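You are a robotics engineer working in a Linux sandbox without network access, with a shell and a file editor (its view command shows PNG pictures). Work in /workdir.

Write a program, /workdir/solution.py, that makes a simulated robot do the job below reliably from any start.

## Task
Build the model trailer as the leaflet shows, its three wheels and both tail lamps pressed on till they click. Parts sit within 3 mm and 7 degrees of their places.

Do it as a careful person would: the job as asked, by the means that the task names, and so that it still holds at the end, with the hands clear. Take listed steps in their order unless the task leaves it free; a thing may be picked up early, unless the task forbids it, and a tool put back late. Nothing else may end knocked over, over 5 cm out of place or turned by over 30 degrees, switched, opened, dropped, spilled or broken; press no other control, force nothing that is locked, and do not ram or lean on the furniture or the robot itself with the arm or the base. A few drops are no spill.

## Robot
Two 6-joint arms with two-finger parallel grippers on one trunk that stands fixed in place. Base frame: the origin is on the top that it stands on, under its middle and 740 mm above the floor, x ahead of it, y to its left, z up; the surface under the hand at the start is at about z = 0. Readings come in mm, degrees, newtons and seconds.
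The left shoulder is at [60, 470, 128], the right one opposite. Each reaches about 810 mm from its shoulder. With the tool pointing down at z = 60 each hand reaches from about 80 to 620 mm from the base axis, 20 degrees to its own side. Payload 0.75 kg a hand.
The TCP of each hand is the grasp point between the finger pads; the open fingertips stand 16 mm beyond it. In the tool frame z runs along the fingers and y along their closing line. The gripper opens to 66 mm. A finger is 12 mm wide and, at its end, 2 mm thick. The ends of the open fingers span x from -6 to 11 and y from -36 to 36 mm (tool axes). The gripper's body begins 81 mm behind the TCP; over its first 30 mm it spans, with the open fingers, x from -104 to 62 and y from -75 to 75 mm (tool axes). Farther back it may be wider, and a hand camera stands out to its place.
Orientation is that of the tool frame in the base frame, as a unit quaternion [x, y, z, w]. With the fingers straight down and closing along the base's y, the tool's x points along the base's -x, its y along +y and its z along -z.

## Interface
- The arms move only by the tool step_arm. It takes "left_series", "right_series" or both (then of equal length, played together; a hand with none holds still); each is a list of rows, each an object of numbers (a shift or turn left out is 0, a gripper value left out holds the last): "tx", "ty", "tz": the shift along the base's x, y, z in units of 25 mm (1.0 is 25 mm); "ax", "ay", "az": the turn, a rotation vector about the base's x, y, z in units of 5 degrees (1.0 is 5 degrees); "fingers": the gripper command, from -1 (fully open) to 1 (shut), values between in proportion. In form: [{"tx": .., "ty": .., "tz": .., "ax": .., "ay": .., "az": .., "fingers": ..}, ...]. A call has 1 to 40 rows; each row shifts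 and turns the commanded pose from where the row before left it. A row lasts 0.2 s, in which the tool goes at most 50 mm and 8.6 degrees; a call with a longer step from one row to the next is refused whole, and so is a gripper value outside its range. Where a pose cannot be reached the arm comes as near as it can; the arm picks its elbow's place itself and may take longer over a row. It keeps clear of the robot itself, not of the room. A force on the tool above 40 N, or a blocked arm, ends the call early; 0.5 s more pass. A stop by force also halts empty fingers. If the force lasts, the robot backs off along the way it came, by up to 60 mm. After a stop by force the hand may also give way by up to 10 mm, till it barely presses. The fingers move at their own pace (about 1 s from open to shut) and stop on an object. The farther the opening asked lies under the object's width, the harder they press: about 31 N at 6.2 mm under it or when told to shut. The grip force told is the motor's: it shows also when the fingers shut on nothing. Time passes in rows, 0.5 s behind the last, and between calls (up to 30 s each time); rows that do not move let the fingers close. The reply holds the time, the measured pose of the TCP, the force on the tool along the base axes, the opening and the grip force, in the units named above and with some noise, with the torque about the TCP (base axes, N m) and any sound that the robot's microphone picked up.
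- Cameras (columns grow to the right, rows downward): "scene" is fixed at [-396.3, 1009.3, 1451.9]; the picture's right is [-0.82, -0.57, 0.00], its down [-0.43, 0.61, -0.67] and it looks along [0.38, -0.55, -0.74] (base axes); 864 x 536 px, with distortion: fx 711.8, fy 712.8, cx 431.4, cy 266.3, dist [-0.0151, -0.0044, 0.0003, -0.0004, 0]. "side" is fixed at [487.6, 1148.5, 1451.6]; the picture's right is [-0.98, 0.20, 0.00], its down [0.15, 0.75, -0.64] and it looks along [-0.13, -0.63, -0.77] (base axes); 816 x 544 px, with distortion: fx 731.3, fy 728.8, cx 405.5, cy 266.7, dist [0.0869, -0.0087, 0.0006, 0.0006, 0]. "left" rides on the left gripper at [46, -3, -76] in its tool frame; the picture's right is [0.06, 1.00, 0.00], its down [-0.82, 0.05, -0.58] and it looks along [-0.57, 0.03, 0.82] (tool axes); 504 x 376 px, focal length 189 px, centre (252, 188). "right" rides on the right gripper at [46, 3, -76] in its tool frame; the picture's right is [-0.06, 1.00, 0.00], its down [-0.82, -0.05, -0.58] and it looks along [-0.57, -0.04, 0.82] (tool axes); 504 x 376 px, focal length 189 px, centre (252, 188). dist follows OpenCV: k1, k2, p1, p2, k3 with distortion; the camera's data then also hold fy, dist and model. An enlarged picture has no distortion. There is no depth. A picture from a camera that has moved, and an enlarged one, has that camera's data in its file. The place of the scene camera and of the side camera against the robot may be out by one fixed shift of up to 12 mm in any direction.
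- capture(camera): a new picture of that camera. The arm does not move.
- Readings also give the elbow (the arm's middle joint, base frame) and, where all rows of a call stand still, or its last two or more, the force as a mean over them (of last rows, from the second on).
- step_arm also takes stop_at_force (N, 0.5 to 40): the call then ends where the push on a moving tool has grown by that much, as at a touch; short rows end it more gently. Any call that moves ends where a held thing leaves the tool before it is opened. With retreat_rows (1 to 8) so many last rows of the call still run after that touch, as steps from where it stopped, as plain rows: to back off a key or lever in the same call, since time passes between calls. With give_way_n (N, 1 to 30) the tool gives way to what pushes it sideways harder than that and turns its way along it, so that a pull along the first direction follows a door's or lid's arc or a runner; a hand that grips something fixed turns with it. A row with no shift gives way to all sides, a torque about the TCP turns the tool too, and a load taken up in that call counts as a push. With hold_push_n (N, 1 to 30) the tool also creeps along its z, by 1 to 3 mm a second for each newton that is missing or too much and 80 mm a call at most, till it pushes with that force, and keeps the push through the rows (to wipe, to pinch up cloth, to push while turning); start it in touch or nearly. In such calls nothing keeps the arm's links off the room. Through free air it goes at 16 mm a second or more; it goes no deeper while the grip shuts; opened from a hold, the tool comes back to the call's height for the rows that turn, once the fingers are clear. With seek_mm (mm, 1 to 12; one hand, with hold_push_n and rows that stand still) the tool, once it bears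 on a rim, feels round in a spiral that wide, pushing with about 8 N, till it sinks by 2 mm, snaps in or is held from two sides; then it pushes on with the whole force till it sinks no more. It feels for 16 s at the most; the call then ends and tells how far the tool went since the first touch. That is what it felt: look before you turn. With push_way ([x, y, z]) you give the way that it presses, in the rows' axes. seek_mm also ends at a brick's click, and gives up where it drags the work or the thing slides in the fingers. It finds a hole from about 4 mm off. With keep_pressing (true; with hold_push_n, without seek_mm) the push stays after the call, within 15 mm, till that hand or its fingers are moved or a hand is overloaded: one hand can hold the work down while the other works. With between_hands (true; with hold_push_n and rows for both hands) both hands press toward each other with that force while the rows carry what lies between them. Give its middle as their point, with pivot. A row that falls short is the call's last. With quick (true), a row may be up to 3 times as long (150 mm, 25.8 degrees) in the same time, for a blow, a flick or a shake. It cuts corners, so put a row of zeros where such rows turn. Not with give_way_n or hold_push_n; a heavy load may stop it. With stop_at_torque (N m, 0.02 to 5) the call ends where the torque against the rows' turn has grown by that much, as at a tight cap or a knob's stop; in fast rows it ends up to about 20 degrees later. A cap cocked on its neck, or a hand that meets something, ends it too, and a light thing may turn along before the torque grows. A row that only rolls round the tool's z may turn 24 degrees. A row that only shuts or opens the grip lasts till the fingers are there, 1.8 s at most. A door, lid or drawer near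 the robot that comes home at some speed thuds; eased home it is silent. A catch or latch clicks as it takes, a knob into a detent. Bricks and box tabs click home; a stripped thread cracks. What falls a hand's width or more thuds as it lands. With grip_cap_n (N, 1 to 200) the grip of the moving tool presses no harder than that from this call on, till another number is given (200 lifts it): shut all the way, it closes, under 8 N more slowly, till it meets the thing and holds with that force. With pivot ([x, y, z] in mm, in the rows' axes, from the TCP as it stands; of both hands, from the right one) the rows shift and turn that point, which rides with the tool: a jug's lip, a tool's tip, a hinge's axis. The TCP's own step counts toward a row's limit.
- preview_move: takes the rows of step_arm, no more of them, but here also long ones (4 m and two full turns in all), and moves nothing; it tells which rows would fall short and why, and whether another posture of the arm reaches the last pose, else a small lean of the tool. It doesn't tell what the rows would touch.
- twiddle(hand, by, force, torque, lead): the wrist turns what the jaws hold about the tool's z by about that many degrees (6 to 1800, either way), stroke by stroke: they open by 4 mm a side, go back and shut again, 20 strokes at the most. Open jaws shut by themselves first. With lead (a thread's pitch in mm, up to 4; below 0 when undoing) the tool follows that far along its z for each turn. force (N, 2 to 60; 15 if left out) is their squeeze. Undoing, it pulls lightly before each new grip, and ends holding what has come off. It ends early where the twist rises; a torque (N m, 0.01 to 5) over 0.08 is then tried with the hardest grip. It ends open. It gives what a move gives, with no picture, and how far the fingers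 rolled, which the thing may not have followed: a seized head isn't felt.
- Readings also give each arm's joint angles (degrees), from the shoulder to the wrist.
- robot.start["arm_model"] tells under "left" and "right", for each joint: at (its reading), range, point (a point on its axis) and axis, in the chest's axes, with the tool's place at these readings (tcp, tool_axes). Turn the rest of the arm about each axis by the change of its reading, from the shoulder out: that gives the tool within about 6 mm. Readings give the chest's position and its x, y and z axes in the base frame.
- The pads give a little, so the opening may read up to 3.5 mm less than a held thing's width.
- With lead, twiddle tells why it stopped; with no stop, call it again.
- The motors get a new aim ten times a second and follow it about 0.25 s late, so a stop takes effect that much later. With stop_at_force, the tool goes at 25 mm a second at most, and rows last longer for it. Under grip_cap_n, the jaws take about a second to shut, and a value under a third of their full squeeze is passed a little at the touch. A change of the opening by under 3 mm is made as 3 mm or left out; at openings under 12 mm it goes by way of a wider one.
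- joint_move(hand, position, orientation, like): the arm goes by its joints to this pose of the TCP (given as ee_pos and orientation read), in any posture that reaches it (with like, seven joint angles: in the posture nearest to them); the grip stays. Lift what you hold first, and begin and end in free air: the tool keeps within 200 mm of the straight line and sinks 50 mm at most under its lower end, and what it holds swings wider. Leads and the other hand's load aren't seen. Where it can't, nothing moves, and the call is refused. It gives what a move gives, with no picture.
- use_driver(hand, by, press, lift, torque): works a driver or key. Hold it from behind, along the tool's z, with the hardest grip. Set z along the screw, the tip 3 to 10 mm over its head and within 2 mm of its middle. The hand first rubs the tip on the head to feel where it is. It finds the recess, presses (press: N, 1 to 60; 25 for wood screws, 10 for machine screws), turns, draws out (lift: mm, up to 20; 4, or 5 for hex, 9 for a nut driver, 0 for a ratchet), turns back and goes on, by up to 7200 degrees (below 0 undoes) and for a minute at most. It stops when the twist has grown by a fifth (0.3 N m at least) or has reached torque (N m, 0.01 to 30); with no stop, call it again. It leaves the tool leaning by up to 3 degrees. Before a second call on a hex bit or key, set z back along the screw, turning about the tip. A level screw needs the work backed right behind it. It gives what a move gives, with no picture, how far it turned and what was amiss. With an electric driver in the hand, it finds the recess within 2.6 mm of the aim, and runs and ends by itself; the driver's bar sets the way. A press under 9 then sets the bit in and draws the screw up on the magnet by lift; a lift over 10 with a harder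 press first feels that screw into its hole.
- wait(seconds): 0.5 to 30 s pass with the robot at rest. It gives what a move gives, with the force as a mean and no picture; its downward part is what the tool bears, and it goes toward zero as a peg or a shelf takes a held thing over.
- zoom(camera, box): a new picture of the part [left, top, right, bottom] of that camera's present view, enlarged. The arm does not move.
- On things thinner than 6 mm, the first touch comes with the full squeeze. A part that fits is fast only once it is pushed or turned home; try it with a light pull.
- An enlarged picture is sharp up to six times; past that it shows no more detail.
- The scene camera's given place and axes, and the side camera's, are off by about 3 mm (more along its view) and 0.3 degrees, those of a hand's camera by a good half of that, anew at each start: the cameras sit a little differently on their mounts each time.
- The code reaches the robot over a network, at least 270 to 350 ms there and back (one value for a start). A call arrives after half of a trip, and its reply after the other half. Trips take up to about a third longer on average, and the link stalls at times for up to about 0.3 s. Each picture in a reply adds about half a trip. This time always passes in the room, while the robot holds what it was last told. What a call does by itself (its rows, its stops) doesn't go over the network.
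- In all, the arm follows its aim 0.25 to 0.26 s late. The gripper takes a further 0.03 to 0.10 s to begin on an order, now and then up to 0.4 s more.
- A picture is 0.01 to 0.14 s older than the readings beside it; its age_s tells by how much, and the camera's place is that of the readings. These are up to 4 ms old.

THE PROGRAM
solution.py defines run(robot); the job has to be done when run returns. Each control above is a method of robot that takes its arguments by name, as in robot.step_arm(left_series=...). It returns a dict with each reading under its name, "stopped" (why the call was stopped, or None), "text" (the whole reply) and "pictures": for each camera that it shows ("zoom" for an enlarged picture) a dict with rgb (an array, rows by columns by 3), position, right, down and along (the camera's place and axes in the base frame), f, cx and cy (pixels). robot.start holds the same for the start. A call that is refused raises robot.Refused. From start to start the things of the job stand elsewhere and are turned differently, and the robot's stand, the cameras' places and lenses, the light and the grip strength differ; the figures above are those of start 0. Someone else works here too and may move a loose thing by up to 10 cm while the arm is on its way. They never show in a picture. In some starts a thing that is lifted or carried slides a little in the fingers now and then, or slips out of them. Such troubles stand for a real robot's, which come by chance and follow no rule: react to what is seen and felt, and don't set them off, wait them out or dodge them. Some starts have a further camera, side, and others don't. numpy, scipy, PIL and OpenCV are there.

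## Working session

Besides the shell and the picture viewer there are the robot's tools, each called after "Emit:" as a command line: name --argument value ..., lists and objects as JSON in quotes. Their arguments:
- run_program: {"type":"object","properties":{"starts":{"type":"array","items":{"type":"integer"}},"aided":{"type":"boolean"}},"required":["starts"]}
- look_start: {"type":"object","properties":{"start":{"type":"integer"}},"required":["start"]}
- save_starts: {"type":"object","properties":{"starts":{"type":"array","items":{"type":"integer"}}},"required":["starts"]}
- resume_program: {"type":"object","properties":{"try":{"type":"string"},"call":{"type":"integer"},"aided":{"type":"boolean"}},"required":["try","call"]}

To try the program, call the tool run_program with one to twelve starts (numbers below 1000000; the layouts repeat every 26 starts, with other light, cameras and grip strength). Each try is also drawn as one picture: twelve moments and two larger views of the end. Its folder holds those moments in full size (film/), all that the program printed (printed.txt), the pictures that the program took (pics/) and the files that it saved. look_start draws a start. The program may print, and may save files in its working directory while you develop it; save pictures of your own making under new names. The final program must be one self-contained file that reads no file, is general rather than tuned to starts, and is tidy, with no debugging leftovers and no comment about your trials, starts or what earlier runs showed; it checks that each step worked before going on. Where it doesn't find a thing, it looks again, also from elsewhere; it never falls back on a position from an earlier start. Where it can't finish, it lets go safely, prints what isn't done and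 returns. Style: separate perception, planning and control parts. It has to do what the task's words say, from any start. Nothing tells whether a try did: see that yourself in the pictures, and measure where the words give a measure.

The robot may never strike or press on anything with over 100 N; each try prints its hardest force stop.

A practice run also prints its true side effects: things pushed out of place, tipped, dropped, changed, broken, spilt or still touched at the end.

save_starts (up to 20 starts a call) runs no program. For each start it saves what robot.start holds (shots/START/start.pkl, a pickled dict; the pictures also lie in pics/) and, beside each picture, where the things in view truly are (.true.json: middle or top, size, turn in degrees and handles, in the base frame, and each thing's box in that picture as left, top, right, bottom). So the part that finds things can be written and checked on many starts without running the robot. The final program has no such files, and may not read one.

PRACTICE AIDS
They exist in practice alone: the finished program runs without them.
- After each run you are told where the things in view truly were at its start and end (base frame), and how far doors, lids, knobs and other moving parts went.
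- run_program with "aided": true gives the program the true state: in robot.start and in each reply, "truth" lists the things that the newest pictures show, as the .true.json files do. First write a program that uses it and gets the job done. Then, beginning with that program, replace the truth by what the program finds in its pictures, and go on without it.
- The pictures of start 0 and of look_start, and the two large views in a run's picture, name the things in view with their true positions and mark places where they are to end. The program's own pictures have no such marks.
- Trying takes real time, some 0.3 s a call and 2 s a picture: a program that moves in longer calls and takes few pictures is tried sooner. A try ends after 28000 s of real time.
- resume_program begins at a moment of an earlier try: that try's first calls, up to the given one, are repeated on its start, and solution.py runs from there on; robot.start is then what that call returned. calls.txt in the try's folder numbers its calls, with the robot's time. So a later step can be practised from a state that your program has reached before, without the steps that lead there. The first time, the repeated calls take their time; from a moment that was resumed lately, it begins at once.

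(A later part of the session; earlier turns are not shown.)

```bash
cd /workdir; cat src/40_* src/42_* src/44_*
```

```text
# =============================================================================
# Control: moving soft arms with friction to where they should be
# =============================================================================

OPEN = 66.
SOFTNESS = np.array([0.3, 0.17, 0.15, 0.8, 0.7, 2.])
FRICTION = np.array([0.28, 0.27, 0.33, 0.15, 0.12, 0.42])
FRICTION_PER_LOAD = 0.07
SURE_FRICTION = np.array([0.8, 0.85, 0.8, 0.5, 0.35, 0.6])
FINE = np.array([False, True, False, True, True, True])


def finger_order(gap):
    return float(np.clip(1 - 2 * gap / OPEN, -1, 1))


class Rig:
    """The link to the robot; every reply brings both arms up to date."""

    def __init__(self, robot):
        self.robot = robot
        self.left, self.right = self.arms = Arm(self, "left", 1), Arm(self, "right", -1)
        self.left.other, self.right.other = self.right, self.left
        self.clicks, self.room = 0, room_shape(450)
        for arm in self.arms:
            arm.relax()

    def call(self, tool, **arguments):
        try:
            reply = getattr(self.robot, tool)(**arguments)
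        except self.robot.Refused as refusal:
            raise Trouble(f"{tool} was refused: {refusal}") from refusal
        if "left_ee_pos" in reply:
            for arm in self.arms:
                arm.note(reply)
        self.clicks += sum(str(reply.get("heard")).count(sound) for sound in ("snap", "click"))
        return reply

    def step(self, rows):
        """Plays the rows of one arm, or as many of both."""
        reply = self.call("step_arm", **{f"{arm.name}_series": [row for row, _ in rows[arm]] for arm in rows})
        for arm in rows:
            arm.aim = rows[arm][-1][1]
        if reply["stopped"] or "out of reach" in reply["text"]:
            for arm in rows:
                arm.aim = arm.command(arm.q, 0)
                arm.relax()
            raise Trouble(f"the robot stopped: {reply['stopped'] or 'out of reach'}")


class Arm:
    """One arm. q holds the joint angles as read and aim those last commanded; poses are true ones,
    as far as the calibration knows the errors of the readings."""

    def __init__(self, rig, name, side):
        self.rig, self.name, self.side = rig, name, side
        self.other = self.held = None
        self.shoulder = np.array([60., 470. * side, 128.])
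        self.note(rig.robot.start)
        self.aim = self.command(self.q, 0)
        self.lens = View(rig.robot.start["pictures"][name])
        self.cast, self.outlook = self.lens.grey(), np.eye(4)
        self.calibration = Calibration(self.shoulder, inv(chain(self.shoulder, self.q)[0]) @ self.lens.given)

    def note(self, reply):
        def reading(what):
            return np.array(reply[f"{self.name}_{what}"], float)

        read = pose(Rotation.from_quat(reading("orientation")).as_matrix(), reading("ee_pos"))
        self.q = joints_for(self.shoulder, read)
        self.gap = float(reading("finger_gap"))
        self.force = reading("contact_force")

    @property
    def tool(self):
        return self.calibration.tool(self.q)

    def joints(self, T):
        return self.calibration.joints(T)

    def command(self, q, way, force=np.zeros(3)):
        """The aim that brings the joints to q when they move this way (-1 to 1 each)."""
        weight, push = joint_loads(self.shoulder, q, force)
        band = FRICTION + FRICTION_PER_LOAD * np.abs(weight - push)
        return q + SOFTNESS * (push - weight) + way * band

    def rows(self, aims):
        """The rows of step_arm that take the aim through these joint angles, each with where it ends."""
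        rows = []
        last, before = self.aim, chain(self.shoulder, self.aim)[0]
        for aim in aims:
            step = difference(before, chain(self.shoulder, aim)[0])
            count = int(max(norm(step[:3]) / 45, norm(step[3:]) / 8)) + 1
            for q in np.linspace(last, aim, count + 1)[1:]:
                after = chain(self.shoulder, q)[0]
                step = np.round(difference(before, after) / np.repeat([25, 5], 3), 6)
                rows.append((dict(zip(("tx", "ty", "tz", "ax", "ay", "az"), step.tolist())), q))
                before = after
            last = aim
        return rows

    def play(self, aims, gap=None):
        rows = self.rows(aims)
        if gap is not None:
            rows[0][0]["fingers"] = finger_order(gap)
        for k in range(0, len(rows), 40):
            self.rig.step({self: rows[k:k + 40]})

    def follow(self, path, gap=None, rest=1):
        """Moves through a list of joint angles, and rests there for some rows."""
        ways = np.clip(np.diff([self.q] + list(path), axis=0) / 0.02, -1, 1)
        aims = [self.command(q, way) for q, way in zip(path, ways)]
        self.way = ways[-1]
        self.play(aims + aims[-1:] * rest, gap)

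    def line(self, *goals, step=10., gap=None):
        """Moves the tool straight from pose to pose, by so many mm a row."""
        path = []
        for start, goal in zip((self.tool, *goals), goals):
            way = difference(start, goal)
            count = int(max(norm(way[:3]) / step, norm(way[3:]) / 6)) + 1
            shares = [min(0.5 / count, 1.5 / (norm(way) + 1e-6))] + list(np.arange(1, count + 1) / count)
            path += [self.joints(nudged(start, way * share)) for share in shares]
        self.follow(path, gap)

    def inch(self, point, *steps):
        """Nudges a point of the tool by small steps, one after the other. The base and the elbow,
        whose steps are coarse, are left stuck in their friction."""
        _, places, axes = chain(self.shoulder, self.q + self.calibration.errors[Calibration.JOINTS])
        slopes = np.hstack([np.cross(axes, point - places) * RAD, 0.2 * axes])[FINE].T
        band = self.command(self.q, 1) - self.command(self.q, 0)
        aims = [self.aim]
        for step in steps:
            change = np.zeros(6)
            change[FINE] = np.linalg.lstsq(slopes, step * np.repeat([1, 0.2], 3), rcond=None)[0]
            way = np.clip(self.way + change / (0.15 * band + 0.03), -1, 1) * FINE
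            aims.append(aims[-1] + change + band * (way - self.way) * np.where(FINE, SURE_FRICTION, 1))
            self.way = way
        self.play(aims[1:] + aims[-1:])

    def pushing(self, goal, forces):
        """The aims that press toward a pose with each of these forces."""
        q = self.joints(goal)
        self.way = np.clip((self.joints(shift(*unit(forces[-1])) @ goal) - q) / 0.03, -1, 1)
        return [self.command(q, self.way, force) for force in forces]

    def renew_aim(self):
        """Tells the robot the aim outright, since the one that it sums up from rows drifts."""
        T = chain(self.shoulder, self.aim)[0]
        with contextlib.suppress(Trouble):
            self.rig.call("joint_move", hand=self.name, position=T[:3, 3].tolist(),
                          orientation=Rotation.from_matrix(T[:3, :3]).as_quat().tolist())

    def relax(self):
        """Sets the aim so that the arm stays where it is and presses on nothing."""
        self.way = np.zeros(6)
        aim = self.command(self.q, self.way)
        if not np.allclose(aim, self.aim):
            self.play([(aim + self.aim) / 2, aim])
        self.renew_aim()

    def grip(self, gap):
        self.rig.step({self: [({"fingers": finger_order(gap)}, self.aim)]})


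# =============================================================================
# Planning: clear ways for the hands
# =============================================================================

DOWN = np.diag([-1., 1, -1, 1])
LOOSE_TOP = 60.


HAND_POINTS = np.vstack([lattice((-25, 25), (-75, -40, 0, 40, 75), (-81, -111)),
                         lattice((-104, -65), (-30, 0, 30), (-85, -140)),
                         lattice((62,), (-15, 15), (-70, -111)),
                         lattice((-35, 35), (-35, 35), (-150, -190, -230))])


@functools.lru_cache(64)
def finger_points(gap, backs=(0, 3, 7, 12, 18, 25, 33, 42, 52, 62)):
    corners = np.array([finger_corners(back) for back in backs])
    points = np.concatenate([corners + share * (corners[:, ::-1] - corners) for share in (0, 0.2, 0.4)])
    points = points.reshape(-1, 3) + Y * gap / 2
    return np.vstack([points, points * (1, -1, 1)])


@functools.lru_cache(64)
def hand_points(gap):
    fingers = np.vstack([finger_corners(back) for back in (0, 30, 60)]) + Y * gap / 2
    return np.vstack([HAND_POINTS, fingers, fingers * (1, -1, 1)])


def within_reach(arm, T, reach=594.):
    """T, drawn toward the shoulder as far as the arm's length asks."""
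    wrist = apply(T, -LINKS[5][:3, 3]) - arm.shoulder
    excess = norm(wrist[:2]) - np.sqrt(max(reach ** 2 - wrist[2] ** 2, 0))
    return shift(*-max(excess, 0) * unit(wrist[:2])) @ T


def elbow_room(arm, T, load=()):
    """How far the hand at T, with these points of its load, is from the room and the other hand."""
    points = apply(T, np.vstack([hand_points(arm.gap), *load]))
    others = apply(arm.other.tool, hand_points(arm.other.gap))
    return min(arm.rig.room.clearance(points).min(), cdist(points, others).min() - 15)


def viewpoint(arm, target, bearing, slant, distance, roll=0., offset=20.):
    """The tool pose whose camera sees a target at offset degrees from the fingers' direction. It
    looks slant degrees off the vertical and bearing degrees off the line from the shoulder."""
    line = np.asarray(target, float) - arm.shoulder
    sight = rot_z(np.arctan2(line[1], line[0]) / RAD + bearing) @ rot_y(-slant) @ DOWN @ rot_z(roll)
    return shift(*target) @ sight @ shift(z=-distance) @ rot_y(offset) @ shift(*-arm.calibration.mount[:3, 3])


def vantage(arm, target, slant, distance):
    """A pose that the arm reaches and whose camera sees a target at about this slant, if there is one."""
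    tilts = sorted(itertools.product(range(-30, 61, 10), (0, 40, -40)), key=lambda t: abs(t[0]) + abs(t[1]) / 2)
    for more, bearing in tilts:
        T = viewpoint(arm, target, bearing, slant + more, distance, offset=10)
        if abs(slant + more) < 60 and leeway(arm.shoulder, arm.joints(T)) > 0 and elbow_room(arm, T) > 20:
            return T
    return None


def route(arm, goal, floor, load=()):
    """Joint angles that lead to a pose: up till everything is above floor, across, and down."""
    points = np.vstack([hand_points(OPEN), *load])

    def raised(T, height):
        return within_reach(arm, shift(z=max(0, height - apply(T, points)[:, 2].min())) @ T)

    def rise(T, height):
        lift = raised(T, height)[2, 3] - T[2, 3]
        return [arm.joints(within_reach(arm, shift(z=z) @ T)) for z in np.linspace(0, lift, int(lift / 20 + 1.99))[1:]]

    def sweep(a, b, height):
        count = int((np.abs(b - a) / (4, 4, 5, 7, 7, 7)).max()) + 1
        path = []
        for q in np.linspace(a, b, count + 1)[1:]:
            higher = arm.joints(raised(arm.calibration.tool(q), height - 3))
            path.append(q + wrap(higher - q))
        return path

    best = None
    for height, tuck in ((0, 0), (0, 25), (50, 0), (50, 25), (50, 45), (120, 45)):
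        up = [arm.q] + rise(arm.tool, floor + height)
        down = rise(goal, floor + height)[::-1] + [arm.joints(goal)]
        middle = (up[-1] + down[0]) / 2 + np.array([0, -0.8, 1, 0, -0.2, 0]) * tuck
        across = sweep(up[-1], middle, floor + height) + sweep(middle, down[0], floor + height)
        room = [min(elbow_room(arm, arm.calibration.tool(q), load), 15 + 5 * leeway(arm.shoulder, q))
                for q in [up[-1]] + across]
        if best is None or min(room) > best[0]:
            best = min(room), up[1:] + across + down[1:]
        if min(room) >= min(15, room[0], room[-1]) - 1:
            break
    return best[1]


# =============================================================================
# Planning: where the parts go and how to hold them
# =============================================================================

PINCH = np.array([3., 0., 11.])


class Seat:
    """A part's place in the chassis frame; it slides there along its own -z, over this depth."""

    def __init__(self, name, kind, T, depth, clicks=False):
        self.name, self.kind, self.T, self.depth, self.clicks = name, kind, T, depth, clicks
        self.sideways = abs(T[2, 2]) < 0.5
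        self.short = 3. if self.sideways else 0.

    def target(self, chassis):
        """Where a hand lets go of the part."""
        return chassis @ self.T @ shift(z=self.short)

    def nearest(self, T):
        """The seated pose that a part at T comes to with the least turn."""
        return self.kind.nearest(self.T, T)

    def offset(self, T):
        """How far a part at T is shifted and turned off its seat, in the seat's axes."""
        return (difference(self.nearest(T), T).reshape(2, 3) @ self.T[:3, :3]).ravel()

    def holds(self, T, out=0.):
        """Whether a part at T sits well within what the task allows, or only so much farther out."""
        off = self.offset(T)
        return np.hypot(norm(off[:2]), max(0, off[2] - out)) < 2.2 and norm(off[3:]) < 5.5 + out


SIDES = (("left", -1), ("right", 1))
LEAFLET = [
    [Seat(f"{n} wheel", WHEEL, AXLE @ rot_x(-90 * s) @ shift(z=64), 11, True) for n, s in SIDES],
    [Seat(f"{n} mudguard", MUDGUARD, shift(8, 64 * s, 45), 10) for n, s in SIDES],
    [Seat(f"{n} tail lamp", LAMP, shift(89, 36 * s, DECK), 8, True) for n, s in SIDES],
    [Seat("tool chest", CHEST, shift(z=DECK), 6)],
    [*(Seat(f"{n} jerry can", CAN, shift(-99, 30.5 * s, DECK), 10) for n, s in SIDES),
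     Seat("gas bottle", BOTTLE, shift(-99, 0, DECK), 10)],
    [Seat("spare wheel", WHEEL, shift(-144, 0, 57), 11, True)],
    [Seat(f"{n} side board", LONG_BOARD, shift(0, 43 * s, DECK), 32) for n, s in SIDES],
    [Seat(f"{n} end board", SHORT_BOARD, shift(75 * s, 0, DECK) @ rot_z(90), 32) for n, s in (("front", -1), ("rear", 1))],
    [Seat("roof rack", RACK, shift(z=79), 12)],
    [Seat("tent case", TENT, shift(z=87), 5)],
]
SEATS = [seat for step in LEAFLET for seat in step]


def missing_parts(scene):
    """How many parts of each kind are neither on the trailer nor known to be somewhere."""
    known = [thing.kind for thing in [*scene.loose, *scene.mounted] + [arm.held for arm in scene.arms if arm.held]]
    return {kind: max(0, sum(seat.kind is kind for seat in SEATS) - known.count(kind)) for kind in KINDS}


class Grasp:
    """A way to hold a part; T is the tool's pose in the part's frame."""

    def __init__(self, point, closing, approach, width):
        self.point, self.width = np.array(point, float), width
        self.T = pose(np.array([np.cross(closing, approach), closing, approach]).T, point) @ shift(*-PINCH)

    def centred(self, H):
        """A part's pose in the tool frame after the fingers have shut on it."""
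        point = apply(H, self.point)
        return shift(*point * (1, 0, 1)) @ aligning(H[:3, :3] @ self.T[:3, 1], Y) @ shift(*-point) @ H


def grasps_at(grips, angles):
    """The grasps at these grips, from above and turned by these angles about the closing axis."""
    for point, axis, width in grips:
        for angle, flip in itertools.product([0] if axis[2] else angles, (1, -1)):
            yield Grasp(point, flip * axis, -X if axis[2] else turn(axis * angle)[:3, :3] @ -Z, width)


GRASPS = {kind: [grasp for grasp in grasps_at(kind.grips, np.arange(-180, 180, 7.5))
                 if apply(inv(grasp.T), kind.points)[:, 2].min() > -50] for kind in KINDS}


def hand_room(T, gaps, obstacles):
    """How far a hand at T is from obstacles, each a shape with its pose, while its fingers go from
    the narrow to the wide gap. The hand's body counts as nearer."""
    fingers, room = np.vstack([finger_points(gap) for gap in gaps]), 10.
    for shape, U in obstacles:
        to_shape = inv(U) @ T
        points = apply(inv(to_shape), shape.edges[:, :3])
        points[:, 1] = np.abs(points[:, 1])
        if (high := points[:, 2] < -55).any():
            room = min(room, HAND.clearance(points[high]).min() - 12)
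        points[:, 1] -= np.clip(points[:, 1] - 1 - 0.25 * (TIP - points[:, 2]), gaps[0] / 2, gaps[1] / 2)
        if (near := (np.abs(points[:, :2]) < 40).all(1) & (points[:, 2] < TIP + room)).any():
            room = min(room, (FINGERS[1].clearance(points[near]) - shape.edges[near, 12]).min())
        room = min(room, shape.least_clearance(apply(to_shape, fingers), room))
    return room


def ease(arm, T, gaps, obstacles, floor, ways):
    """How well a hand can stand at T, draw back, and move off by each of these shifts; below 0 it cannot."""
    slant = np.arccos(np.clip(-T[2, 2], -1, 1)) / RAD
    if slant > 65 or norm(apply(T, -LINKS[5][:3, 3]) - arm.shoulder) > 620:
        return -100.
    poses = [T, T @ shift(z=-40)] + [shift(*way) @ T for way in ways]
    checks = (lambda: 4 * (apply(T, finger_points(gaps[1]))[:, 2].min() - floor),
              lambda: apply(T, HAND_POINTS)[:, 2].min() - floor - 15,
              lambda: min(leeway(arm.shoulder, arm.joints(U)) for U in poses) / 2,
              lambda: arm.rig.room.least_clearance(np.vstack([apply(U, hand_points(OPEN)) for U in poses]), 25) / 2 - 3,
              lambda: hand_room(T, gaps, obstacles))
    margin = FAR
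    for check in checks:
        margin = min(margin, check())
        if margin <= 0:
            return margin
    q = arm.joints(T)
    strain = (slant / 30) ** 2 + (max(0, 60 - q[2]) / 18) ** 2 + (q[5] / 130) ** 2
    return 12 + min(margin, 3) + 0.1 * min(margin, 8) - strain


def pick_opening(grasp):
    return min(OPEN, grasp.width + 9)


def drop_opening(grasp):
    return grasp.width + 4


class Plan:
    """Which arm takes which part with which grasp, and the poses of the part before and after;
    each is the one among the part's symmetries that suits the grasp."""

    def __init__(self, score, part, arm, grasp, source, target):
        self.score, self.part, self.arm, self.grasp, self.source, self.target = score, part, arm, grasp, source, target


def best_way(arm, kind, grasp, place, *terms):
    """The ease of a grasp on a part at a place, and the pose among its symmetries that gives it."""
    return max(((ease(arm, place @ S @ grasp.T, *terms), place @ S) for S in kind.symmetries), key=lambda way: way[0])


def way_to_pick(scene, arm, part, grasp):
    floor = min(part.points[:, 2].min(), LEVELS[1])
    return best_way(arm, part.kind, grasp, part.T, (grasp.width, pick_opening(grasp)), scene.obstacles(part.middle, part), floor, [30 * Z])


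def way_to_put(scene, arm, part, grasp, target, depth=0):
    """The ease of sliding a part over this depth to a target, and the part's best pose there."""
    out = target[:3, 2] * (depth + 8) if depth else 10 * Z
    obstacles = scene.obstacles(target[:3, 3], part)
    score, T = best_way(arm, part.kind, grasp, target, (grasp.width - 1, drop_opening(grasp)), obstacles, 0, [out, out + 20 * Z])
    if score > 3 and part.kind is LAMP:
        eye, foot = apply(inv(scene.chassis) @ T, [apply(grasp.T, arm.calibration.mount[:3, 3]), 2 * Z])
        score -= 3 * scene.trailer.hides(eye, foot[None], slack=12)[0]
    return score, T


def side_view(scene, arm, part, grasp):
    """A pose off the way to a grasp, from which the hand sees the part at another angle."""
    gaps, obstacles = (pick_opening(grasp), OPEN), scene.obstacles(part.middle, part)
    poses = [shift(z=z) @ part.T @ grasp.T @ shift(0, y, -40) for z in (20, 45) for y in (35, -35)]
    best = max(poses, key=lambda T: ease(arm, T, gaps, obstacles, 0, []) - T[2, 3] / 50)
    return best if ease(arm, best, gaps, obstacles, 0, []) > 0 else part.T @ grasp.T @ shift(z=-50)


def all_ways(way, scene, part, *terms):
    """What the function way tells for each arm and grasp that will do."""
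    ways = {(arm, grasp): way(scene, arm, part, grasp, *terms) for arm in scene.arms for grasp in GRASPS[part.kind]}
    return {hold: way for hold, way in ways.items() if way[0] > 0}


def best_of(plans):
    return max(filter(None, plans), key=lambda plan: plan.score, default=None)


def joined(part, picks, puts):
    """The best plan that picks and puts a part with one arm and one grasp, if there is any."""
    return best_of(Plan(picks[hold][0] + 1.5 * puts[hold][0], part, *hold, picks[hold][1], puts[hold][1])
                   for hold in picks if hold in puts)


def free_spot(scene, arm, part):
    """The place on the bare table where this arm has most room to set a part down."""
    taken = [TABLE_CELLS[scene.bareness < 0], [(FAR, 0, 0)]] + [p.points for p in scene.loose if p is not part]
    cells = lattice(range(130, 431, 10), range(-220, 221, 10), (0,))
    room = np.min([cdist(cells[:, :2], np.vstack(taken)[:, :2]).min(1), scene.rig.room.clearance(cells + 5 * Z) - 30,
                   HULL.clearance(apply(inv(scene.chassis), cells)) - 15], 0)
    stretch = np.linalg.norm((cells - arm.shoulder)[:, :2], axis=1)
    return cells[np.argmax(np.minimum(room, part.kind.radius + 40) - 0.05 * np.abs(stretch - 360) - np.maximum(stretch - 520, 0))]


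def resting_poses(scene, arm, part):
    spot = free_spot(scene, arm, part)
    return [shift(*spot) @ rot_z(yaw) @ shift(*-apply(rest, part.kind.middle)[:2]) @ rest
            for rest in part.kind.rests for yaw in range(0, 180 if abs(rest[2, 2]) > 0.95 else 360, 30)]


def ways_to_rest(scene, part):
    return [all_ways(way_to_put, scene, part, T) for arm in scene.arms for T in resting_poses(scene, arm, part)]


def plan_relay(scene, part, picks, puts):
    """The first of the fewest moves over the table that lead from these ways to pick to these ways to put."""
    def best_onward(ways):
        plans = [(plan.score + score, plan) for score, onward in stations if (plan := joined(part, ways, onward))]
        return max(plans, key=lambda p: p[0], default=(0, None))

    stations, rests = [(0, puts)], ways_to_rest(scene, part)
    for _ in range(3):
        stations = [(score, ways) for ways in rests if (score := best_onward(ways)[0])]
        if plan := best_onward(picks)[1]:
            return plan
    return None


def plan_clearing(scene, part):
    """The plan that sets a part where there is room, the same way up."""
    picks = all_ways(way_to_pick, scene, part)
    spots = [T for arm in scene.arms for T in resting_poses(scene, arm, part) if abs(T[2, 2] - part.T[2, 2]) < 0.4]
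    return best_of(joined(part, picks, all_ways(way_to_put, scene, part, T)) for T in spots[::2])


def plan_move(scene, seats):
    """The plan that takes a loose part to one of these seats, with that seat. Failing that, it sets
    a part on the table, to be gripped anew or to be out of the way."""
    picks, puts = {}, {}
    for seat in seats:
        parts = [part for part in scene.loose if part.kind is seat.kind]
        picks.update({part: all_ways(way_to_pick, scene, part) for part in parts if part not in picks})
        puts[seat] = all_ways(way_to_put, scene, parts[-1], seat.target(scene.chassis), seat.depth)
        plan = best_of(joined(part, picks[part], puts[seat]) for part in parts)
        if plan:
            return plan, seat
    for seat, part in itertools.product(seats, picks):
        plan = part.kind is seat.kind and picks[part] and puts[seat] and plan_relay(scene, part, picks[part], puts[seat])
        if plan:
            return plan, None
    hemmed = [part.middle for part in picks] if any(puts.values()) else [seats[0].target(scene.chassis)[:3, 3]]
    for part in sorted(scene.loose, key=lambda p: cdist(p.points, hemmed).min()):
        plan = part not in picks and cdist(part.points, hemmed).min() < 60 and plan_clearing(scene, part)
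        if plan:
            return plan, None
    raise Trouble(f"no grasp takes the {seats[0].name} to its place")


# =============================================================================
# Planning: bringing the chassis to where both arms reach all of it
# =============================================================================

HULL = Shape()
for corner, opposite in (((-114, -48), (96, 48)), ((-38, -76), (54, 76)), ((-210, -10), (-114, 10))):
    HULL.block((*corner, -FAR), (*opposite, FAR))
HULL_CORNERS = np.array([(-210, 0, 45), (96, 48, 45), (96, -48, 45), (96, 0, 45), (-114, 48, 45), (-114, -48, 45)])
CHASSIS_GRIPS = [((0, 0, 52.7), X, 51), ((0, 0, 52.7), Y, 35)]


def work_pose(stand):
    """Where the chassis is to stand, between the trunk and the leaflet's stand."""
    return shift(np.clip(stand - 197, 230, 245), 22) @ rot_z(180)


def chassis_paths(scene, goal):
    """Ways for the chassis, best first, each with its room among the loose parts: to a pivot, round it, and to the goal."""
    start, points = scene.chassis, np.vstack([(FAR, 0, 0)] + [p.points[::3] for p in scene.loose if abs(p.middle[1]) < 300])
    first, last = (apply(T, CHASSIS_MIDDLE)[:2] for T in (start, goal))
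    yaw, swing = yaw_of(start), wrap(yaw_of(goal) - yaw_of(start))
    keys = [[(*first, 0), (*last, swing)]]
    for pivot, angle in itertools.product(grid(60, 20)[:, :2] + (285, 0), (swing, swing - 360 * np.sign(swing))):
        keys.append([(*first, 0), (*pivot, 0), (*pivot, angle), (*last, angle)])
    paths = []
    for key in map(np.array, keys):
        legs = [np.linspace(a, b, int((np.abs(b - a) / (12, 12, 5)).max()) + 2)[1:] for a, b in zip(key, key[1:])]
        poses = [shift(x, y) @ rot_z(yaw + angle) @ shift(*-CHASSIS_MIDDLE[:2]) for x, y, angle in np.vstack(legs)]
        room = min(HULL.clearance(apply(inv(T), points)).min() for T in poses)
        walls = min(scene.rig.room.clearance(apply(T, HULL_CORNERS)).min() for T in poses)
        paths.append((0.1 * len(poses) - np.clip(room, 0, 20) - 3 * min(walls, 15), room, poses))
    return [path[1:] for path in sorted(paths, key=lambda path: path[0])]


def plan_chassis_move(scene, goal):
    """The arm, the grasp and the poses that bring the chassis as far toward the goal as one grip can."""
    options = []
    for rank, (room, poses) in enumerate(chassis_paths(scene, goal)[:6]):
        lifted = [shift(z=10 if room > 5 else LOOSE_TOP + 8) @ T for T in [scene.chassis] + poses]
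        for arm, grasp in itertools.product(scene.arms, grasps_at(CHASSIS_GRIPS, (-15, 0, 15))):
            score = ease(arm, scene.chassis @ grasp.T, (grasp.width + 4, pick_opening(grasp)), [(scene.trailer, shift(z=-3) @ scene.chassis)], 0, [45 * Z])
            count = len(list(itertools.takewhile(lambda T: leeway(arm.shoulder, arm.joints(T @ grasp.T)) > 1, lifted)))
            if score > 0 and count > 1:
                options.append((40 * count / len(lifted) + score + grasp.width / 8 - rank, arm, grasp, lifted[:count]))
    return max(options, key=lambda option: option[0])[1:] if options else None
```

```bash
cd /workdir; cat src/20_* src/25_* src/28_*
```

```text
# =============================================================================
# Perception: fitting shapes to the edges in pictures
# =============================================================================

# Brightness and two colour differences, which count more because they hold less grain.
TONES = np.array([[1 / 3, 1 / 3, 1 / 3], [1, 0, -1], [0.6, -1.2, 0.6]], np.float32)
STEEL_GREY = (-180, 180), (0, 0.25), (40, 300)


class View:
    """A picture with its camera; T is the camera's pose in the frame that poses are fitted in.
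    Its doubt is how much less a thing's outline counts where the thing's colour goes on beyond it."""

    def __init__(self, picture, cast=0j):
        self.rgb = np.asarray(picture["rgb"])
        self.height, self.width = self.rgb.shape[:2]
        self.f = float(picture["f"])
        self.focal = np.array([self.f, picture.get("fy", self.f)])
        self.centre = np.array([picture["cx"], picture["cy"]]) - 0.5
        self.dist = list(picture.get("dist", (0, 0)))[:2]
        axes = np.array([picture[k] for k in ("right", "down", "along")]).T
        self.given = pose(Rotation.from_matrix(axes).as_matrix(), picture["position"])
        self.T = self.given
        self.screens, self.doubt = [], 0.9
        self.cast, self.masks = cast, {}
        self.smooth = cv2.GaussianBlur(self.rgb.astype(np.float32), (0, 0), 0.7)
        self.tones = cv2.transform(self.smooth, TONES)

    def moved(self, T, screens=None):
        """The same picture with its camera at another pose. Screens are the (shape, pose, margin)
        of things that block the view."""
        view = copy.copy(self)
        view.T = T
        view.screens = self.screens if screens is None else list(screens)
        return view

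    def chroma(self):
        """Each pixel's hue and saturation as one complex number, and its brightness."""
        red, green, blue = cv2.split(np.log(self.smooth + 8))
        return red - (green + blue) / 2 + np.complex64(0.866j) * (green - blue), np.exp((red + green + blue) / 3)

    def grey(self):
        """The colour cast that the camera gives to the grey table."""
        chroma, light = self.chroma()
        grey = chroma[(np.abs(chroma - 0.1) < 0.2) & (light > 80)]
        return complex(np.median(grey.real), np.median(grey.imag)) if len(grey) > 1000 else self.cast

    def mask(self, colour):
        """1 for the pixels within these ranges of hue, saturation and brightness."""
        if colour not in self.masks:
            chroma, light = self.chroma()
            values = np.angle(chroma - self.cast, deg=True), np.abs(chroma - self.cast), light
            self.masks[colour] = np.all([(lo <= v) & (v <= hi) for v, (lo, hi) in zip(values, colour)], 0).astype(np.float32)
        return self.masks[colour]

    def project(self, points):
        local = (np.asarray(points, float) - self.T[:3, 3]) @ self.T[:3, :3]
        plane = local[..., :2] / np.maximum(local[..., 2:], 1e-3)
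        if self.dist[0]:
            r2 = np.minimum((plane ** 2).sum(-1, keepdims=True), 1)
            plane = plane * (1 + self.dist[0] * r2 + self.dist[1] * r2 ** 2)
        return self.centre + self.focal * plane

    def ray(self, pixels):
        plane = (np.asarray(pixels, float) - self.centre) / self.focal
        plane = plane / (1 + self.dist[0] * (plane ** 2).sum(-1, keepdims=True))
        return np.concatenate([plane, np.ones_like(plane[..., :1])], -1) @ self.T[:3, :3].T

    def on_level(self, pixels, z):
        rays = self.ray(pixels)
        return self.T[:3, 3] + rays * (z - self.T[2, 3]) / np.minimum(rays[..., 2:], -1e-3)

    def scale(self, point):
        """Pixels per mm at this point."""
        return self.f / max((point - self.T[:3, 3]) @ self.T[:3, 2], 1.)

    def shows(self, pixels, margin=3):
        return ((pixels > margin) & (pixels < np.array([self.width, self.height]) - 1 - margin)).all(-1)


def sample(image, pixels):
    """The image at an array (n, m, 2) of pixel places."""
    return cv2.remap(image, pixels.astype(np.float32), None, cv2.INTER_LINEAR, borderMode=cv2.BORDER_REPLICATE)


class Outline:
    """The edge points of a shape that one view should show, in the shape's own frame."""

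    def __init__(self, shape, T, view, screens=(), most=900):
        eye = apply(inv(T), view.T[:3, 3])
        rows, places, out, crease = shape.outline(eye)
        keep = np.flatnonzero(view.shows(view.project(apply(T, places))))
        for other, U, grow in view.screens + list(screens):
            to_other = inv(U) @ T
            keep = keep[~other.hides(apply(to_other, eye), apply(to_other, places[keep]), grow)]
        keep = keep[np.linspace(0, len(keep) - 1, min(len(keep), most)).astype(int)]
        keep = keep[~shape.hides(eye, places[keep] + 0.6 * unit(eye - places[keep]), -0.35)]
        rim = np.zeros(len(places), bool)
        if shape.telltale:
            rim[keep] = ~shape.hides(eye, places[keep] + 0.6 * out[keep], slack=-200)
            keep = keep[rim[keep] | (shape.edges[rows[keep], 15] != DARKER)]
        self.shape, self.view, self.rows = shape, view, rows[keep]
        self.places, self.out, self.crease, self.rim = places[keep], out[keep], crease[keep], rim[keep]
        edges = shape.edges[self.rows]
        self.tangents, self.kinds, self.weights, self.tints = edges[:, 3:6], *edges[:, 13:].T

    def pixels(self, T):
        """Where the points lie in the picture, and the outward normals there."""
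        project = self.view.project
        pixels = project(apply(T, self.places))
        along = unit(project(apply(T, self.places + 0.1 * self.tangents)) - pixels)
        normals = along[:, ::-1] * (1, -1)
        outward = project(apply(T, self.places + 0.1 * self.out)) - pixels
        normals[(normals * outward).sum(1) < 0] *= -1
        return pixels, normals

    def measure(self, T, reach):
        """Finds the few best edges within reach (pixels) across each point."""
        self.origin, self.normals = pixels, normals = self.pixels(T)
        stride = max(1., reach / 25)
        steps = stride * np.arange(-int(reach / stride) - 3, int(reach / stride) + 4)
        line = pixels[:, None] + steps[:, None] * normals[:, None]
        side = 1.5 * normals[:, None, ::-1] * (1, -1)
        before, middle, after = (sample(self.view.tones, line + k * side) for k in (-1, 0, 1))
        profile = (before + middle + after) / 3
        across = np.sqrt(((profile[:, 3:-1] - profile[:, 1:-3]) ** 2).sum(2)) / 2
        lengthwise = np.sqrt(((after - before)[:, 2:-2] ** 2).sum(2)) / 3
        response = across - 0.7 * lengthwise
        grey = profile[..., 0]
        valley = np.abs((grey[:, 4:] + grey[:, :-4]) / 2 - grey[:, 2:-2]) - np.abs(grey[:, 4:] - grey[:, :-4]) / 4
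        grooves = self.kinds == GROOVE
        response[grooves] = 0.6 * valley[grooves]
        left, mid, right = response[:, :-2], response[:, 1:-1], response[:, 2:]
        peaks = np.where((mid >= left) & (mid > right), np.maximum(100 * mid / (grey[:, 3:-3] + 25), 0), 0)
        fitting = self.colouring(line, grey) if self.shape.colour else 1
        merits = fitting * peaks ** 2 / (peaks ** 2 + 1.5 ** 2) * np.sqrt(
            np.minimum(1, peaks / ((fitting * peaks).max(1, keepdims=True) + 1e-6)))
        best = np.argsort(-merits, axis=1)[:, :4]
        fine = np.clip((left - right) / (2 * np.minimum(left + right - 2 * mid, -1e-6)), -0.5, 0.5)
        self.offsets = steps[3:-3][best] + stride * np.take_along_axis(fine, best, 1)
        self.merits = np.take_along_axis(merits, best, 1)

    def colouring(self, line, grey):
        """How well the colours on both sides of each place on the lines suit the shape's edge."""
        def sides(values):
            return (values[:, :-6] + values[:, 1:-5]) / 2, (values[:, 5:-1] + values[:, 6:]) / 2

        def shares(colour):
            return sides(sample(self.view.mask(colour), line))

        own = np.minimum(1, 1.6 * shares(self.shape.colour)[0])
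        beyond = shares(self.shape.telltale or self.shape.colour)[1]
        steel = np.minimum(1, 1.6 * shares(STEEL_GREY)[0]) if (self.tints == STEEL).any() else 0
        darkening = np.subtract(*sides(np.log(grey + 8))[::-1]) / 0.2
        suits = own * (1 - self.view.doubt * self.rim[:, None] * beyond ** 2), 1, own * darkening, -darkening, steel
        return np.clip(np.choose(self.tints.astype(int)[:, None], suits), 0.02, 1)

    def match(self, T, spread):
        """For each point: how far off its likeliest edge lies, and how much that counts."""
        moved = ((self.view.project(apply(T, self.places)) - self.origin) * self.normals).sum(1)
        errors = self.offsets - moved[:, None]
        odds = self.merits * np.exp(-0.5 * (errors / spread) ** 2)
        total = odds.sum(1)
        return (odds * errors).sum(1) / (total + 1e-9), total / (total + 0.25) * 1.25

    def slopes(self, T):
        """Pixels across each point per mm of shift and per degree of turn of the shape."""
        camera = self.view.T
        world = apply(T, self.places)
        local = (world - camera[:3, 3]) @ camera[:3, :3]
        depth = local[:, 2:]
        pull = np.hstack([self.normals, -(self.normals * local[:, :2]).sum(1, keepdims=True) / depth])
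        pull = (pull * self.view.f / depth) @ camera[:3, :3].T
        return np.hstack([pull, np.cross(world - T[:3, 3], pull) * RAD])


class Fit:
    """A fitted pose, the share of its visible edges that were found, and its certainty."""

    def __init__(self, T, support=0., count=0, information=np.zeros((6, 6)), outlines=()):
        self.T, self.support, self.count = T, support, count
        self.information, self.outlines = information, outlines
        self.score = support * count / (count + 10)


def certainty(mm, degrees, axes=np.eye(4)):
    """The information matrix of a pose that may be off by so much along and about these axes."""
    sigma = np.concatenate([np.broadcast_to(mm, 3), np.broadcast_to(degrees, 3)]).astype(float)
    R = np.kron(np.eye(2), axes[:3, :3])
    return R @ np.diag(sigma ** -2) @ R.T


def fit_shape(shape, start, views, prior, reach=2., screens=(), anchor=None):
    """Moves a shape from start onto the edges that lie within reach (mm) in the views.
    prior is the certainty that holds it to the anchor pose (by default to start)."""
    T = start
    anchor = start if anchor is None else anchor
    result = Fit(start)
    for mm in np.geomspace(reach, 0.4, 2 + (reach > 2.2) + (reach > 6.5)):
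        outlines = [o for o in (Outline(shape, T, view, screens) for view in views) if len(o.places) > 3]
        if not outlines:
            return Fit(start)
        spans = []
        for o in outlines:
            distance = np.median((apply(T, o.places) - o.view.T[:3, 3]) @ o.view.T[:3, 2])
            scale = o.view.f / distance
            spans.append((max(1.2, 0.6 * mm * scale), max(0.7, 0.15 * scale)))
            o.measure(T, 2.2 * spans[-1][0] + 1)
        for stage in np.linspace(0, 1, 6):
            information, pull, found, weight = np.zeros((6, 6)), np.zeros(6), 0., 0.
            for o, (wide, narrow) in zip(outlines, spans):
                spread = max(narrow, wide * 0.4 ** stage)
                errors, trust = o.match(T, spread)
                slopes = o.slopes(T)
                weighted = slopes.T * (trust * o.weights / (2 * spread) ** 2)
                information += weighted @ slopes
                pull += weighted @ errors
                counts = o.weights * np.where(o.crease & (o.kinds == CORNER), 0.3, 1)
                found += trust @ counts
                weight += counts.sum()
            T = nudged(T, np.linalg.solve(information + prior, pull + prior @ difference(T, anchor)))
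        result = Fit(T, found / weight / shape.clarity, sum(len(o.places) for o in outlines), information, outlines)
    return result


def seek_shape(shape, start, views, prior, steps, good=0.8, screens=()):
    """The best fit from start or, failing a good one, from start nudged by each of these steps."""
    best = fit_shape(shape, start, views, prior, 2.5, screens)
    for step in [np.zeros(6), *steps]:
        if best.support > good:
            break
        best = max(best, fit_shape(shape, nudged(start, step), views, prior, 6, screens), key=lambda f: f.score)
    return best


def direction_bins(normals):
    return np.round(np.arctan2(normals[:, 1], normals[:, 0]) * 8 / np.pi).astype(int) % 8


def edge_maps(rgb, blur):
    """For eight directions, how near (within blur pixels) each pixel is to an edge across it."""
    shrink = min(1., 1.5 / blur)
    tones = cv2.transform(100 * np.log(rgb + 25), TONES)
    if shrink < 1:
        tones = cv2.resize(tones, None, fx=shrink, fy=shrink, interpolation=cv2.INTER_AREA)
    gx, gy = (cv2.Sobel(tones, cv2.CV_32F, *order, scale=1 / 8) for order in ((1, 0), (0, 1)))
    xx, xy, yy = (cv2.transform(m, np.ones((1, 3), np.float32)) for m in (gx * gx, gx * gy, gy * gy))
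    maps = []
    for angle in np.arange(8) * np.pi / 8:
        c, s = float(np.cos(angle)), float(np.sin(angle))
        power = np.maximum(c * c * xx + 2 * c * s * xy + s * s * yy, 0)
        clean = power / (power + 12 * np.maximum(xx + yy - power, 0) + 6)
        near = cv2.GaussianBlur(clean, (0, 0), 0.8)
        maps.append(near - 0.5 * cv2.blur(clean, (13, 13)))
    return np.stack(maps), shrink


def search_shape(shape, poses, view, shifts, blur, screens=(), best=3, most=250):
    """Tries each pose at each shift (mm) against the view; gives the best few with their scores."""
    maps, shrink = edge_maps(view.smooth, blur)
    found = []
    for T in poses:
        outline = Outline(shape, T, view, screens, most)
        if len(outline.places) < 8:
            continue
        bins = direction_bins(outline.pixels(T)[1])
        pixels = view.project(apply(T, outline.places) + shifts[:, None])
        inside = view.shows(pixels, 1 / shrink)
        cells = np.where(inside[..., None], (pixels + 0.5) * shrink, 0).astype(int)
        weights = outline.weights * np.where(outline.crease, 0.3, 1)
        scores = (maps[bins, cells[..., 1], cells[..., 0]] * inside) @ weights / weights.sum()
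        found.append((scores.max(), shift(*shifts[scores.argmax()]) @ T))
    return sorted(found, key=lambda f: -f[0])[:best]


def grid(reach, step, axes=(X, Y)):
    """Shifts on a square grid, within reach of no shift."""
    ticks = np.arange(-int(reach / step), int(reach / step) + 1) * step
    cells = np.array(list(itertools.product(ticks, repeat=len(axes)))) @ np.array(axes)
    return cells[np.linalg.norm(cells, axis=1) <= reach + 1e-6]


# =============================================================================
# Perception: where the hands and their cameras truly are
# =============================================================================

class Calibration:
    """The errors of an arm's readings: the offsets of its joints, and how far its base, its
    fingers and its camera sit off their given places."""

    JOINTS, BASE, TOOL, CAMERA = slice(0, 6), slice(6, 12), slice(12, 15), slice(15, 18)
    SPREAD = np.array([1, 0.6, 0.8, 3, 2, 5] + [2, 2, 2, 0.5, 0.5, 0.01] + [1.2, 1.2, 1] + [0.2, 0.2, 0.1])

    def __init__(self, shoulder, given_mount):
        self.shoulder, self.given_mount = shoulder, given_mount
        self.camera_shift = np.zeros(3)
        self.set(np.zeros(len(self.SPREAD)))

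    def set(self, errors):
        self.errors = errors.copy()
        self.base = nudged(shift(*self.shoulder), errors[self.BASE])
        self.mount = nudged(self.given_mount, np.concatenate([self.camera_shift, errors[self.CAMERA]]))

    def tool(self, q):
        return self.base @ chain(np.zeros(3), q + self.errors[self.JOINTS])[0] @ shift(*self.errors[self.TOOL])

    def joints(self, T):
        flange = inv(self.base) @ T @ shift(*-self.errors[self.TOOL])
        return joints_for(np.zeros(3), flange) - self.errors[self.JOINTS]

    def tool_in(self, view):
        """The true pose of the tool when the hand camera took this view."""
        return self.tool(joints_for(self.shoulder, view.given @ inv(self.given_mount)))

    def fit_fingers(self, finger_views):
        """Finds the camera's place on the hand from (view, opening) pairs of the fingers."""
        views = {side: [view.moved(shift(0, -side * gap / 2) @ self.given_mount, ()) for view, gap in finger_views]
                 for side in FINGERS}
        prior = certainty(3, 0.02)
        T = np.eye(4)
        for reach in (4, 1.5, 1):
            fits = [fit_shape(FINGERS[side], T, views[side], prior, reach) for side in FINGERS]
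            total = prior + sum(f.information for f in fits)
            T = nudged(T, np.linalg.solve(total, sum(f.information @ difference(T, f.T) for f in fits)))
        if min(f.support for f in fits) < 0.6:
            return False
        self.camera_shift = -T[:3, 3]
        self.set(self.errors)
        return True


def calibrate(sightings, chassis):
    """Finds the errors that make all sightings show one level chassis. A sighting holds a
    calibration, a view and the chassis' fit in it. Gives the chassis and each sighting's misfit."""
    calibrations = list(dict.fromkeys(c for c, _, _ in sightings))
    floor = np.diag([0.15] * 3 + [0.03] * 3) ** 2
    weights = [np.linalg.cholesky(np.linalg.inv(np.linalg.inv(f.information) + floor)).T for _, _, f in sightings]
    count = 6 * len(sightings)

    def placed(x):
        return nudged(chassis, np.array([x[0], x[1], 0, 0, 0, x[2]]))

    def misfits(x):
        for c, errors in zip(calibrations, np.split(x[3:], len(calibrations))):
            c.set(errors)
        seen = [w @ difference(placed(x), c.tool_in(view) @ c.mount @ inv(view.T) @ f.T)
                for w, (c, view, f) in zip(weights, sightings)]
        return np.concatenate(seen + [c.errors / c.SPREAD for c in calibrations])

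    x = np.concatenate([np.zeros(3)] + [c.errors for c in calibrations])
    for robust in (1e3, 4, 2):
        now = misfits(x)
        slopes = np.array([(misfits(x + step) - now) / 1e-3 for step in 1e-3 * np.eye(len(x))])
        trust = np.ones(len(now))
        trust[:count] = 1 / (1 + (now[:count] / robust) ** 2)
        x = x - np.linalg.solve(slopes * trust @ slopes.T, slopes * trust @ now)
    return placed(x), np.linalg.norm(misfits(x)[:count].reshape(-1, 6), axis=1)


# =============================================================================
# Perception: telling the parts in a picture
# =============================================================================

# The heights of the table, of a tray and of the battens on it.
LEVELS = (0., 6., 14.)


def open_pixels(view):
    """1 where none of the view's screens shows."""
    pixels = np.stack(np.meshgrid(np.arange(2, view.width, 4), np.arange(2, view.height, 4)), -1)
    ends = view.on_level(pixels.reshape(-1, 2), 0)
    free = np.ones(len(ends), bool)
    for shape, T, grow in view.screens:
        free[free] = ~shape.hides(apply(inv(T), view.T[:3, 3]), apply(inv(T), ends[free]), grow + 1)
    return cv2.resize(free.reshape(pixels.shape[:2]).astype(np.uint8), (view.width, view.height))


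def blob_places(kind, view, free):
    """The places of the patches that have a part's telltale colour and about its size."""
    mask = cv2.morphologyEx(view.mask(kind.shape.telltale).astype(np.uint8) & free, cv2.MORPH_CLOSE, None)
    _, _, stats, centres = cv2.connectedComponentsWithStats(cv2.morphologyEx(mask, cv2.MORPH_OPEN, np.ones((5, 5))))
    places = []
    for (_, _, width, height, area), centre in zip(stats[1:], centres[1:]):
        place = view.on_level(centre, 4 + apply(kind.rests[0], kind.middle)[2])
        size = kind.radius * view.scale(place)
        if 0.15 < area / size ** 2 < 6 and size / 2 < max(width, height) < 4.5 * size:
            places.append((area, place))
    return [(place, None) for _, place in sorted(places, key=lambda p: -p[0])[:6]]


def outline_places(kind, view, free, most=3, cell=1.5):
    """The places and lies at which the picture, seen from straight above, has a part's outline."""
    corners = view.on_level([(0, 0), (view.width, 0), (0, view.height), (view.width, view.height)], 0)[:, :2]
    lo, hi = np.maximum(corners.min(0), (0, -620)), np.minimum(corners.max(0), (620, 620))
    cells = np.stack(np.meshgrid(*(np.arange(a, b, cell) for a, b in zip(lo, hi)), 0), -1)[:, :, 0]
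    pad = int(kind.radius / cell) + 2
    found = []
    for rest in kind.rests:
        rest = shift(*-apply(rest, kind.middle)[:2]) @ rest
        rows, points, out, _ = kind.shape.outline(apply(inv(rest), 1e4 * Z))
        points, out, weights = apply(rest, points), out @ rest[:3, :3].T, kind.shape.edges[rows, 14]
        keep = (np.arange(len(rows)) % (len(rows) // 120 + 1) == 0) | (weights > 1)
        height = LEVELS[1] + np.median(points[:, 2])
        pixels = view.project(cells + height * Z)
        maps = edge_maps(sample(view.smooth, pixels), 1.5)[0] * view.shows(pixels) * sample(free, pixels)
        maps = np.pad(maps, ((0, 0), (pad, pad), (pad, pad)))
        best, yaws = np.zeros((2, *cells.shape[:2]), np.float32)
        for yaw in np.arange(0, 180, 2.):
            R = rot_z(yaw)[:2, :3]
            total = np.zeros_like(best)
            for (x, y), k, w in zip(np.round(points[keep] @ R.T / cell).astype(int) + pad,
                                    direction_bins(out[keep] @ R.T), weights[keep] / weights[keep].sum()):
                total += np.float32(w) * maps[k, y:y + best.shape[0], x:x + best.shape[1]]
            yaws[total > best] = yaw
            best = np.maximum(best, total)
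        best *= sample(cv2.dilate(view.mask(kind.shape.colour), None), pixels)
        peaks = (best == cv2.dilate(best, np.ones((25, 25), np.uint8))) & (best > 0.08)
        found += [(best[y, x], cells[y, x] + height * Z, rot_z(yaws[y, x]) @ rest) for y, x in np.argwhere(peaks)]
    return [(place, lie) for _, place, lie in sorted(found, key=lambda f: -f[0])[:most]]


def lying_flat(kind, T):
    """T, turned about the part's middle into the nearest way of resting."""
    ups = [T[:3, :3] @ S[:3, :3] @ rest[2, :3] for rest in kind.rests for S in kind.symmetries]
    middle = apply(T, kind.middle)
    return shift(*middle) @ aligning(max(ups, key=lambda up: up[2]), Z) @ shift(*-middle) @ T


def evidence(shape, T, views):
    """How many more of a shape's edges are found at this pose than are missed."""
    total = 0.
    for outline in (Outline(shape, T, view) for view in views):
        if len(outline.places):
            outline.measure(T, 5)
            total += (outline.match(T, 1.5)[1] - 0.6)[outline.tints != DARKER].sum()
    return total


def fit_resting(kind, start, views, reach):
    """Fits a part that lies on the table or a tray, or that leans on something. One view
    tells the height only roughly, so that it is taken to be one of the levels."""
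    def bottom(T):
        return apply(T, kind.points)[:, 2].min()

    def at_height(T, height):
        sight = apply(T, kind.middle) - views[0].T[:3, 3]
        return shift(*sight * (height - bottom(T)) / sight[2]) @ T

    rough = fit_shape(kind.shape, start, views[:1], certainty((20, 20, 3), (1, 1, 20)), reach)
    fits = []
    for height in LEVELS if bottom(start) < 30 else [bottom(start)]:
        flat = at_height(lying_flat(kind, rough.T), height)
        fit = fit_shape(kind.shape, flat, views, certainty((20, 20, 0.4 if len(views) == 1 else 3), (0.1, 0.1, 20)), 2.5)
        fits.append((fit.support - 0.002 * abs(height - bottom(start)), fit))
    best = max(fits, key=lambda f: f[0])[1]
    leaning = fit_shape(kind.shape, at_height(rough.T, bottom(best.T)), views, certainty((20, 20, 3), (6, 6, 20)), 3)
    if leaning.support > best.support + 0.08:
        best = leaning
    if kind in (WHEEL, LAMP):
        over = best.T @ (shift(z=15.2) if kind is LAMP else np.eye(4)) @ rot_x(180)
        best.T = max((best.T, over), key=lambda T: evidence(kind.shape, T, views) + 3 * T[2, 2] + 5 * min(0, bottom(T) + 3))
    best.T = at_height(best.T, max(-1, bottom(best.T)))
    return best


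def identify(kind, view, place, lie=None, reach=12.):
    """The best fit of a part whose middle is near a place, lying about so or else in any way."""
    step = min(20, 4 / kind.radius / RAD)
    if lie is None:
        lies = [rot_z(yaw) @ rest for rest in kind.rests
                for yaw in np.arange(0, 360 if abs(rest[2, 2]) < 0.95 else 1 if kind.round else 180, step)]
    else:
        lies = [rot_z(yaw) @ lie for yaw in step * np.arange(-1, 1.1, 0.5)]
    poses = []
    for T in lies:
        middle = apply(T, kind.middle)
        height = LEVELS[1] + middle[2] - apply(T, kind.points)[:, 2].min()
        sight = place - view.T[:3, 3]
        spot = place + (sight * (height - place[2]) / sight[2] if lie is None else 0)
        poses.append(shift(*(spot - middle)[:2], height - middle[2]) @ T)
    found = search_shape(kind.shape, poses, view, grid(reach, 2), max(1.5, 2 * view.scale(place)), best=40, most=120)
    starts = []
    for _, T in found:
        if len(starts) < 6 and all(norm(difference(T, U)[3:]) > 2.5 * step for U in starts):
            starts.append(T)
    rough = [fit_shape(kind.shape, T, [view], certainty((20, 20, 4), (2, 2, 20)), 5) for T in starts]
    fits = [fit_resting(kind, f.T, [view], 2) for f in sorted(rough, key=lambda f: -f.score)[:2]]
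    return max(fits, key=lambda f: f.score, default=Fit(poses[0]))


def both_ends_found(fit):
    """Whether the edges at both ends along x were found, as they are not for a short board on a long one."""
    outline = fit.outlines[0]
    trust = outline.match(fit.T, 1.)[1]
    length = outline.shape.edges[:, 0].max() - 0.3
    return all(trust[end].sum() > 0.45 * end.sum() + 1 for end in (outline.places[:, 0] > length, outline.places[:, 0] < -length))


def convincing(kind, fit, view, support=0.6):
    """Whether most of the part is in view, and most of that was found."""
    whole = copy.copy(view)
    whole.screens, whole.centre, whole.width, whole.height = [], view.centre + FAR, 2 * FAR, 2 * FAR
    return (fit.support > support and fit.count > 0.55 * len(Outline(kind.shape, fit.T, whole).places)
            and (kind not in BOARDS or both_ends_found(fit)))


def stand_foot(view, nearest=430, farthest=620):
    """The x of the first long edge across the table, which is the foot of the leaflet's stand."""
    xs, ys = np.arange(nearest, farthest, 2.), np.arange(-110, 91, 4.)
    strengths = []
    for slope in np.arange(-0.12, 0.13, 0.02):
        cells = np.stack(np.broadcast_arrays(xs[:, None] + slope * ys, ys, 0.), -1)
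        before, after = (view.project(cells + step * X) for step in (-2, 2))
        change = np.abs(np.log((sample(view.tones, after)[..., 0] + 8) / (sample(view.tones, before)[..., 0] + 8)))
        strengths.append(np.median(change * view.shows(before) * view.shows(after), axis=1))
    trace("stand", xs[np.argmax(np.max(strengths, 0) > 0.2)], np.max(strengths, 0)[:80].reshape(-1, 4).max(1), view=view)
    return xs[np.argmax(np.max(strengths, 0) > 0.2)]


def search_chassis(trailer, view, centre, reach, yaws, prior):
    """The best fit of the chassis, with its middle within reach of centre, at one of these yaws."""
    poses = [shift(*centre[:2]) @ rot_z(yaw) @ shift(*-CHASSIS_MIDDLE[:2]) for yaw in yaws]
    scale = view.f / norm(view.T[:3, 3] - (*centre[:2], DECK))
    found = search_shape(trailer, poses, view, grid(reach, 5), max(1.5, 3.5 * scale), best=6)
    return max((fit_shape(trailer, T, [view], prior, 6) for _, T in found), key=lambda f: f.score, default=Fit(poses[0]))
```

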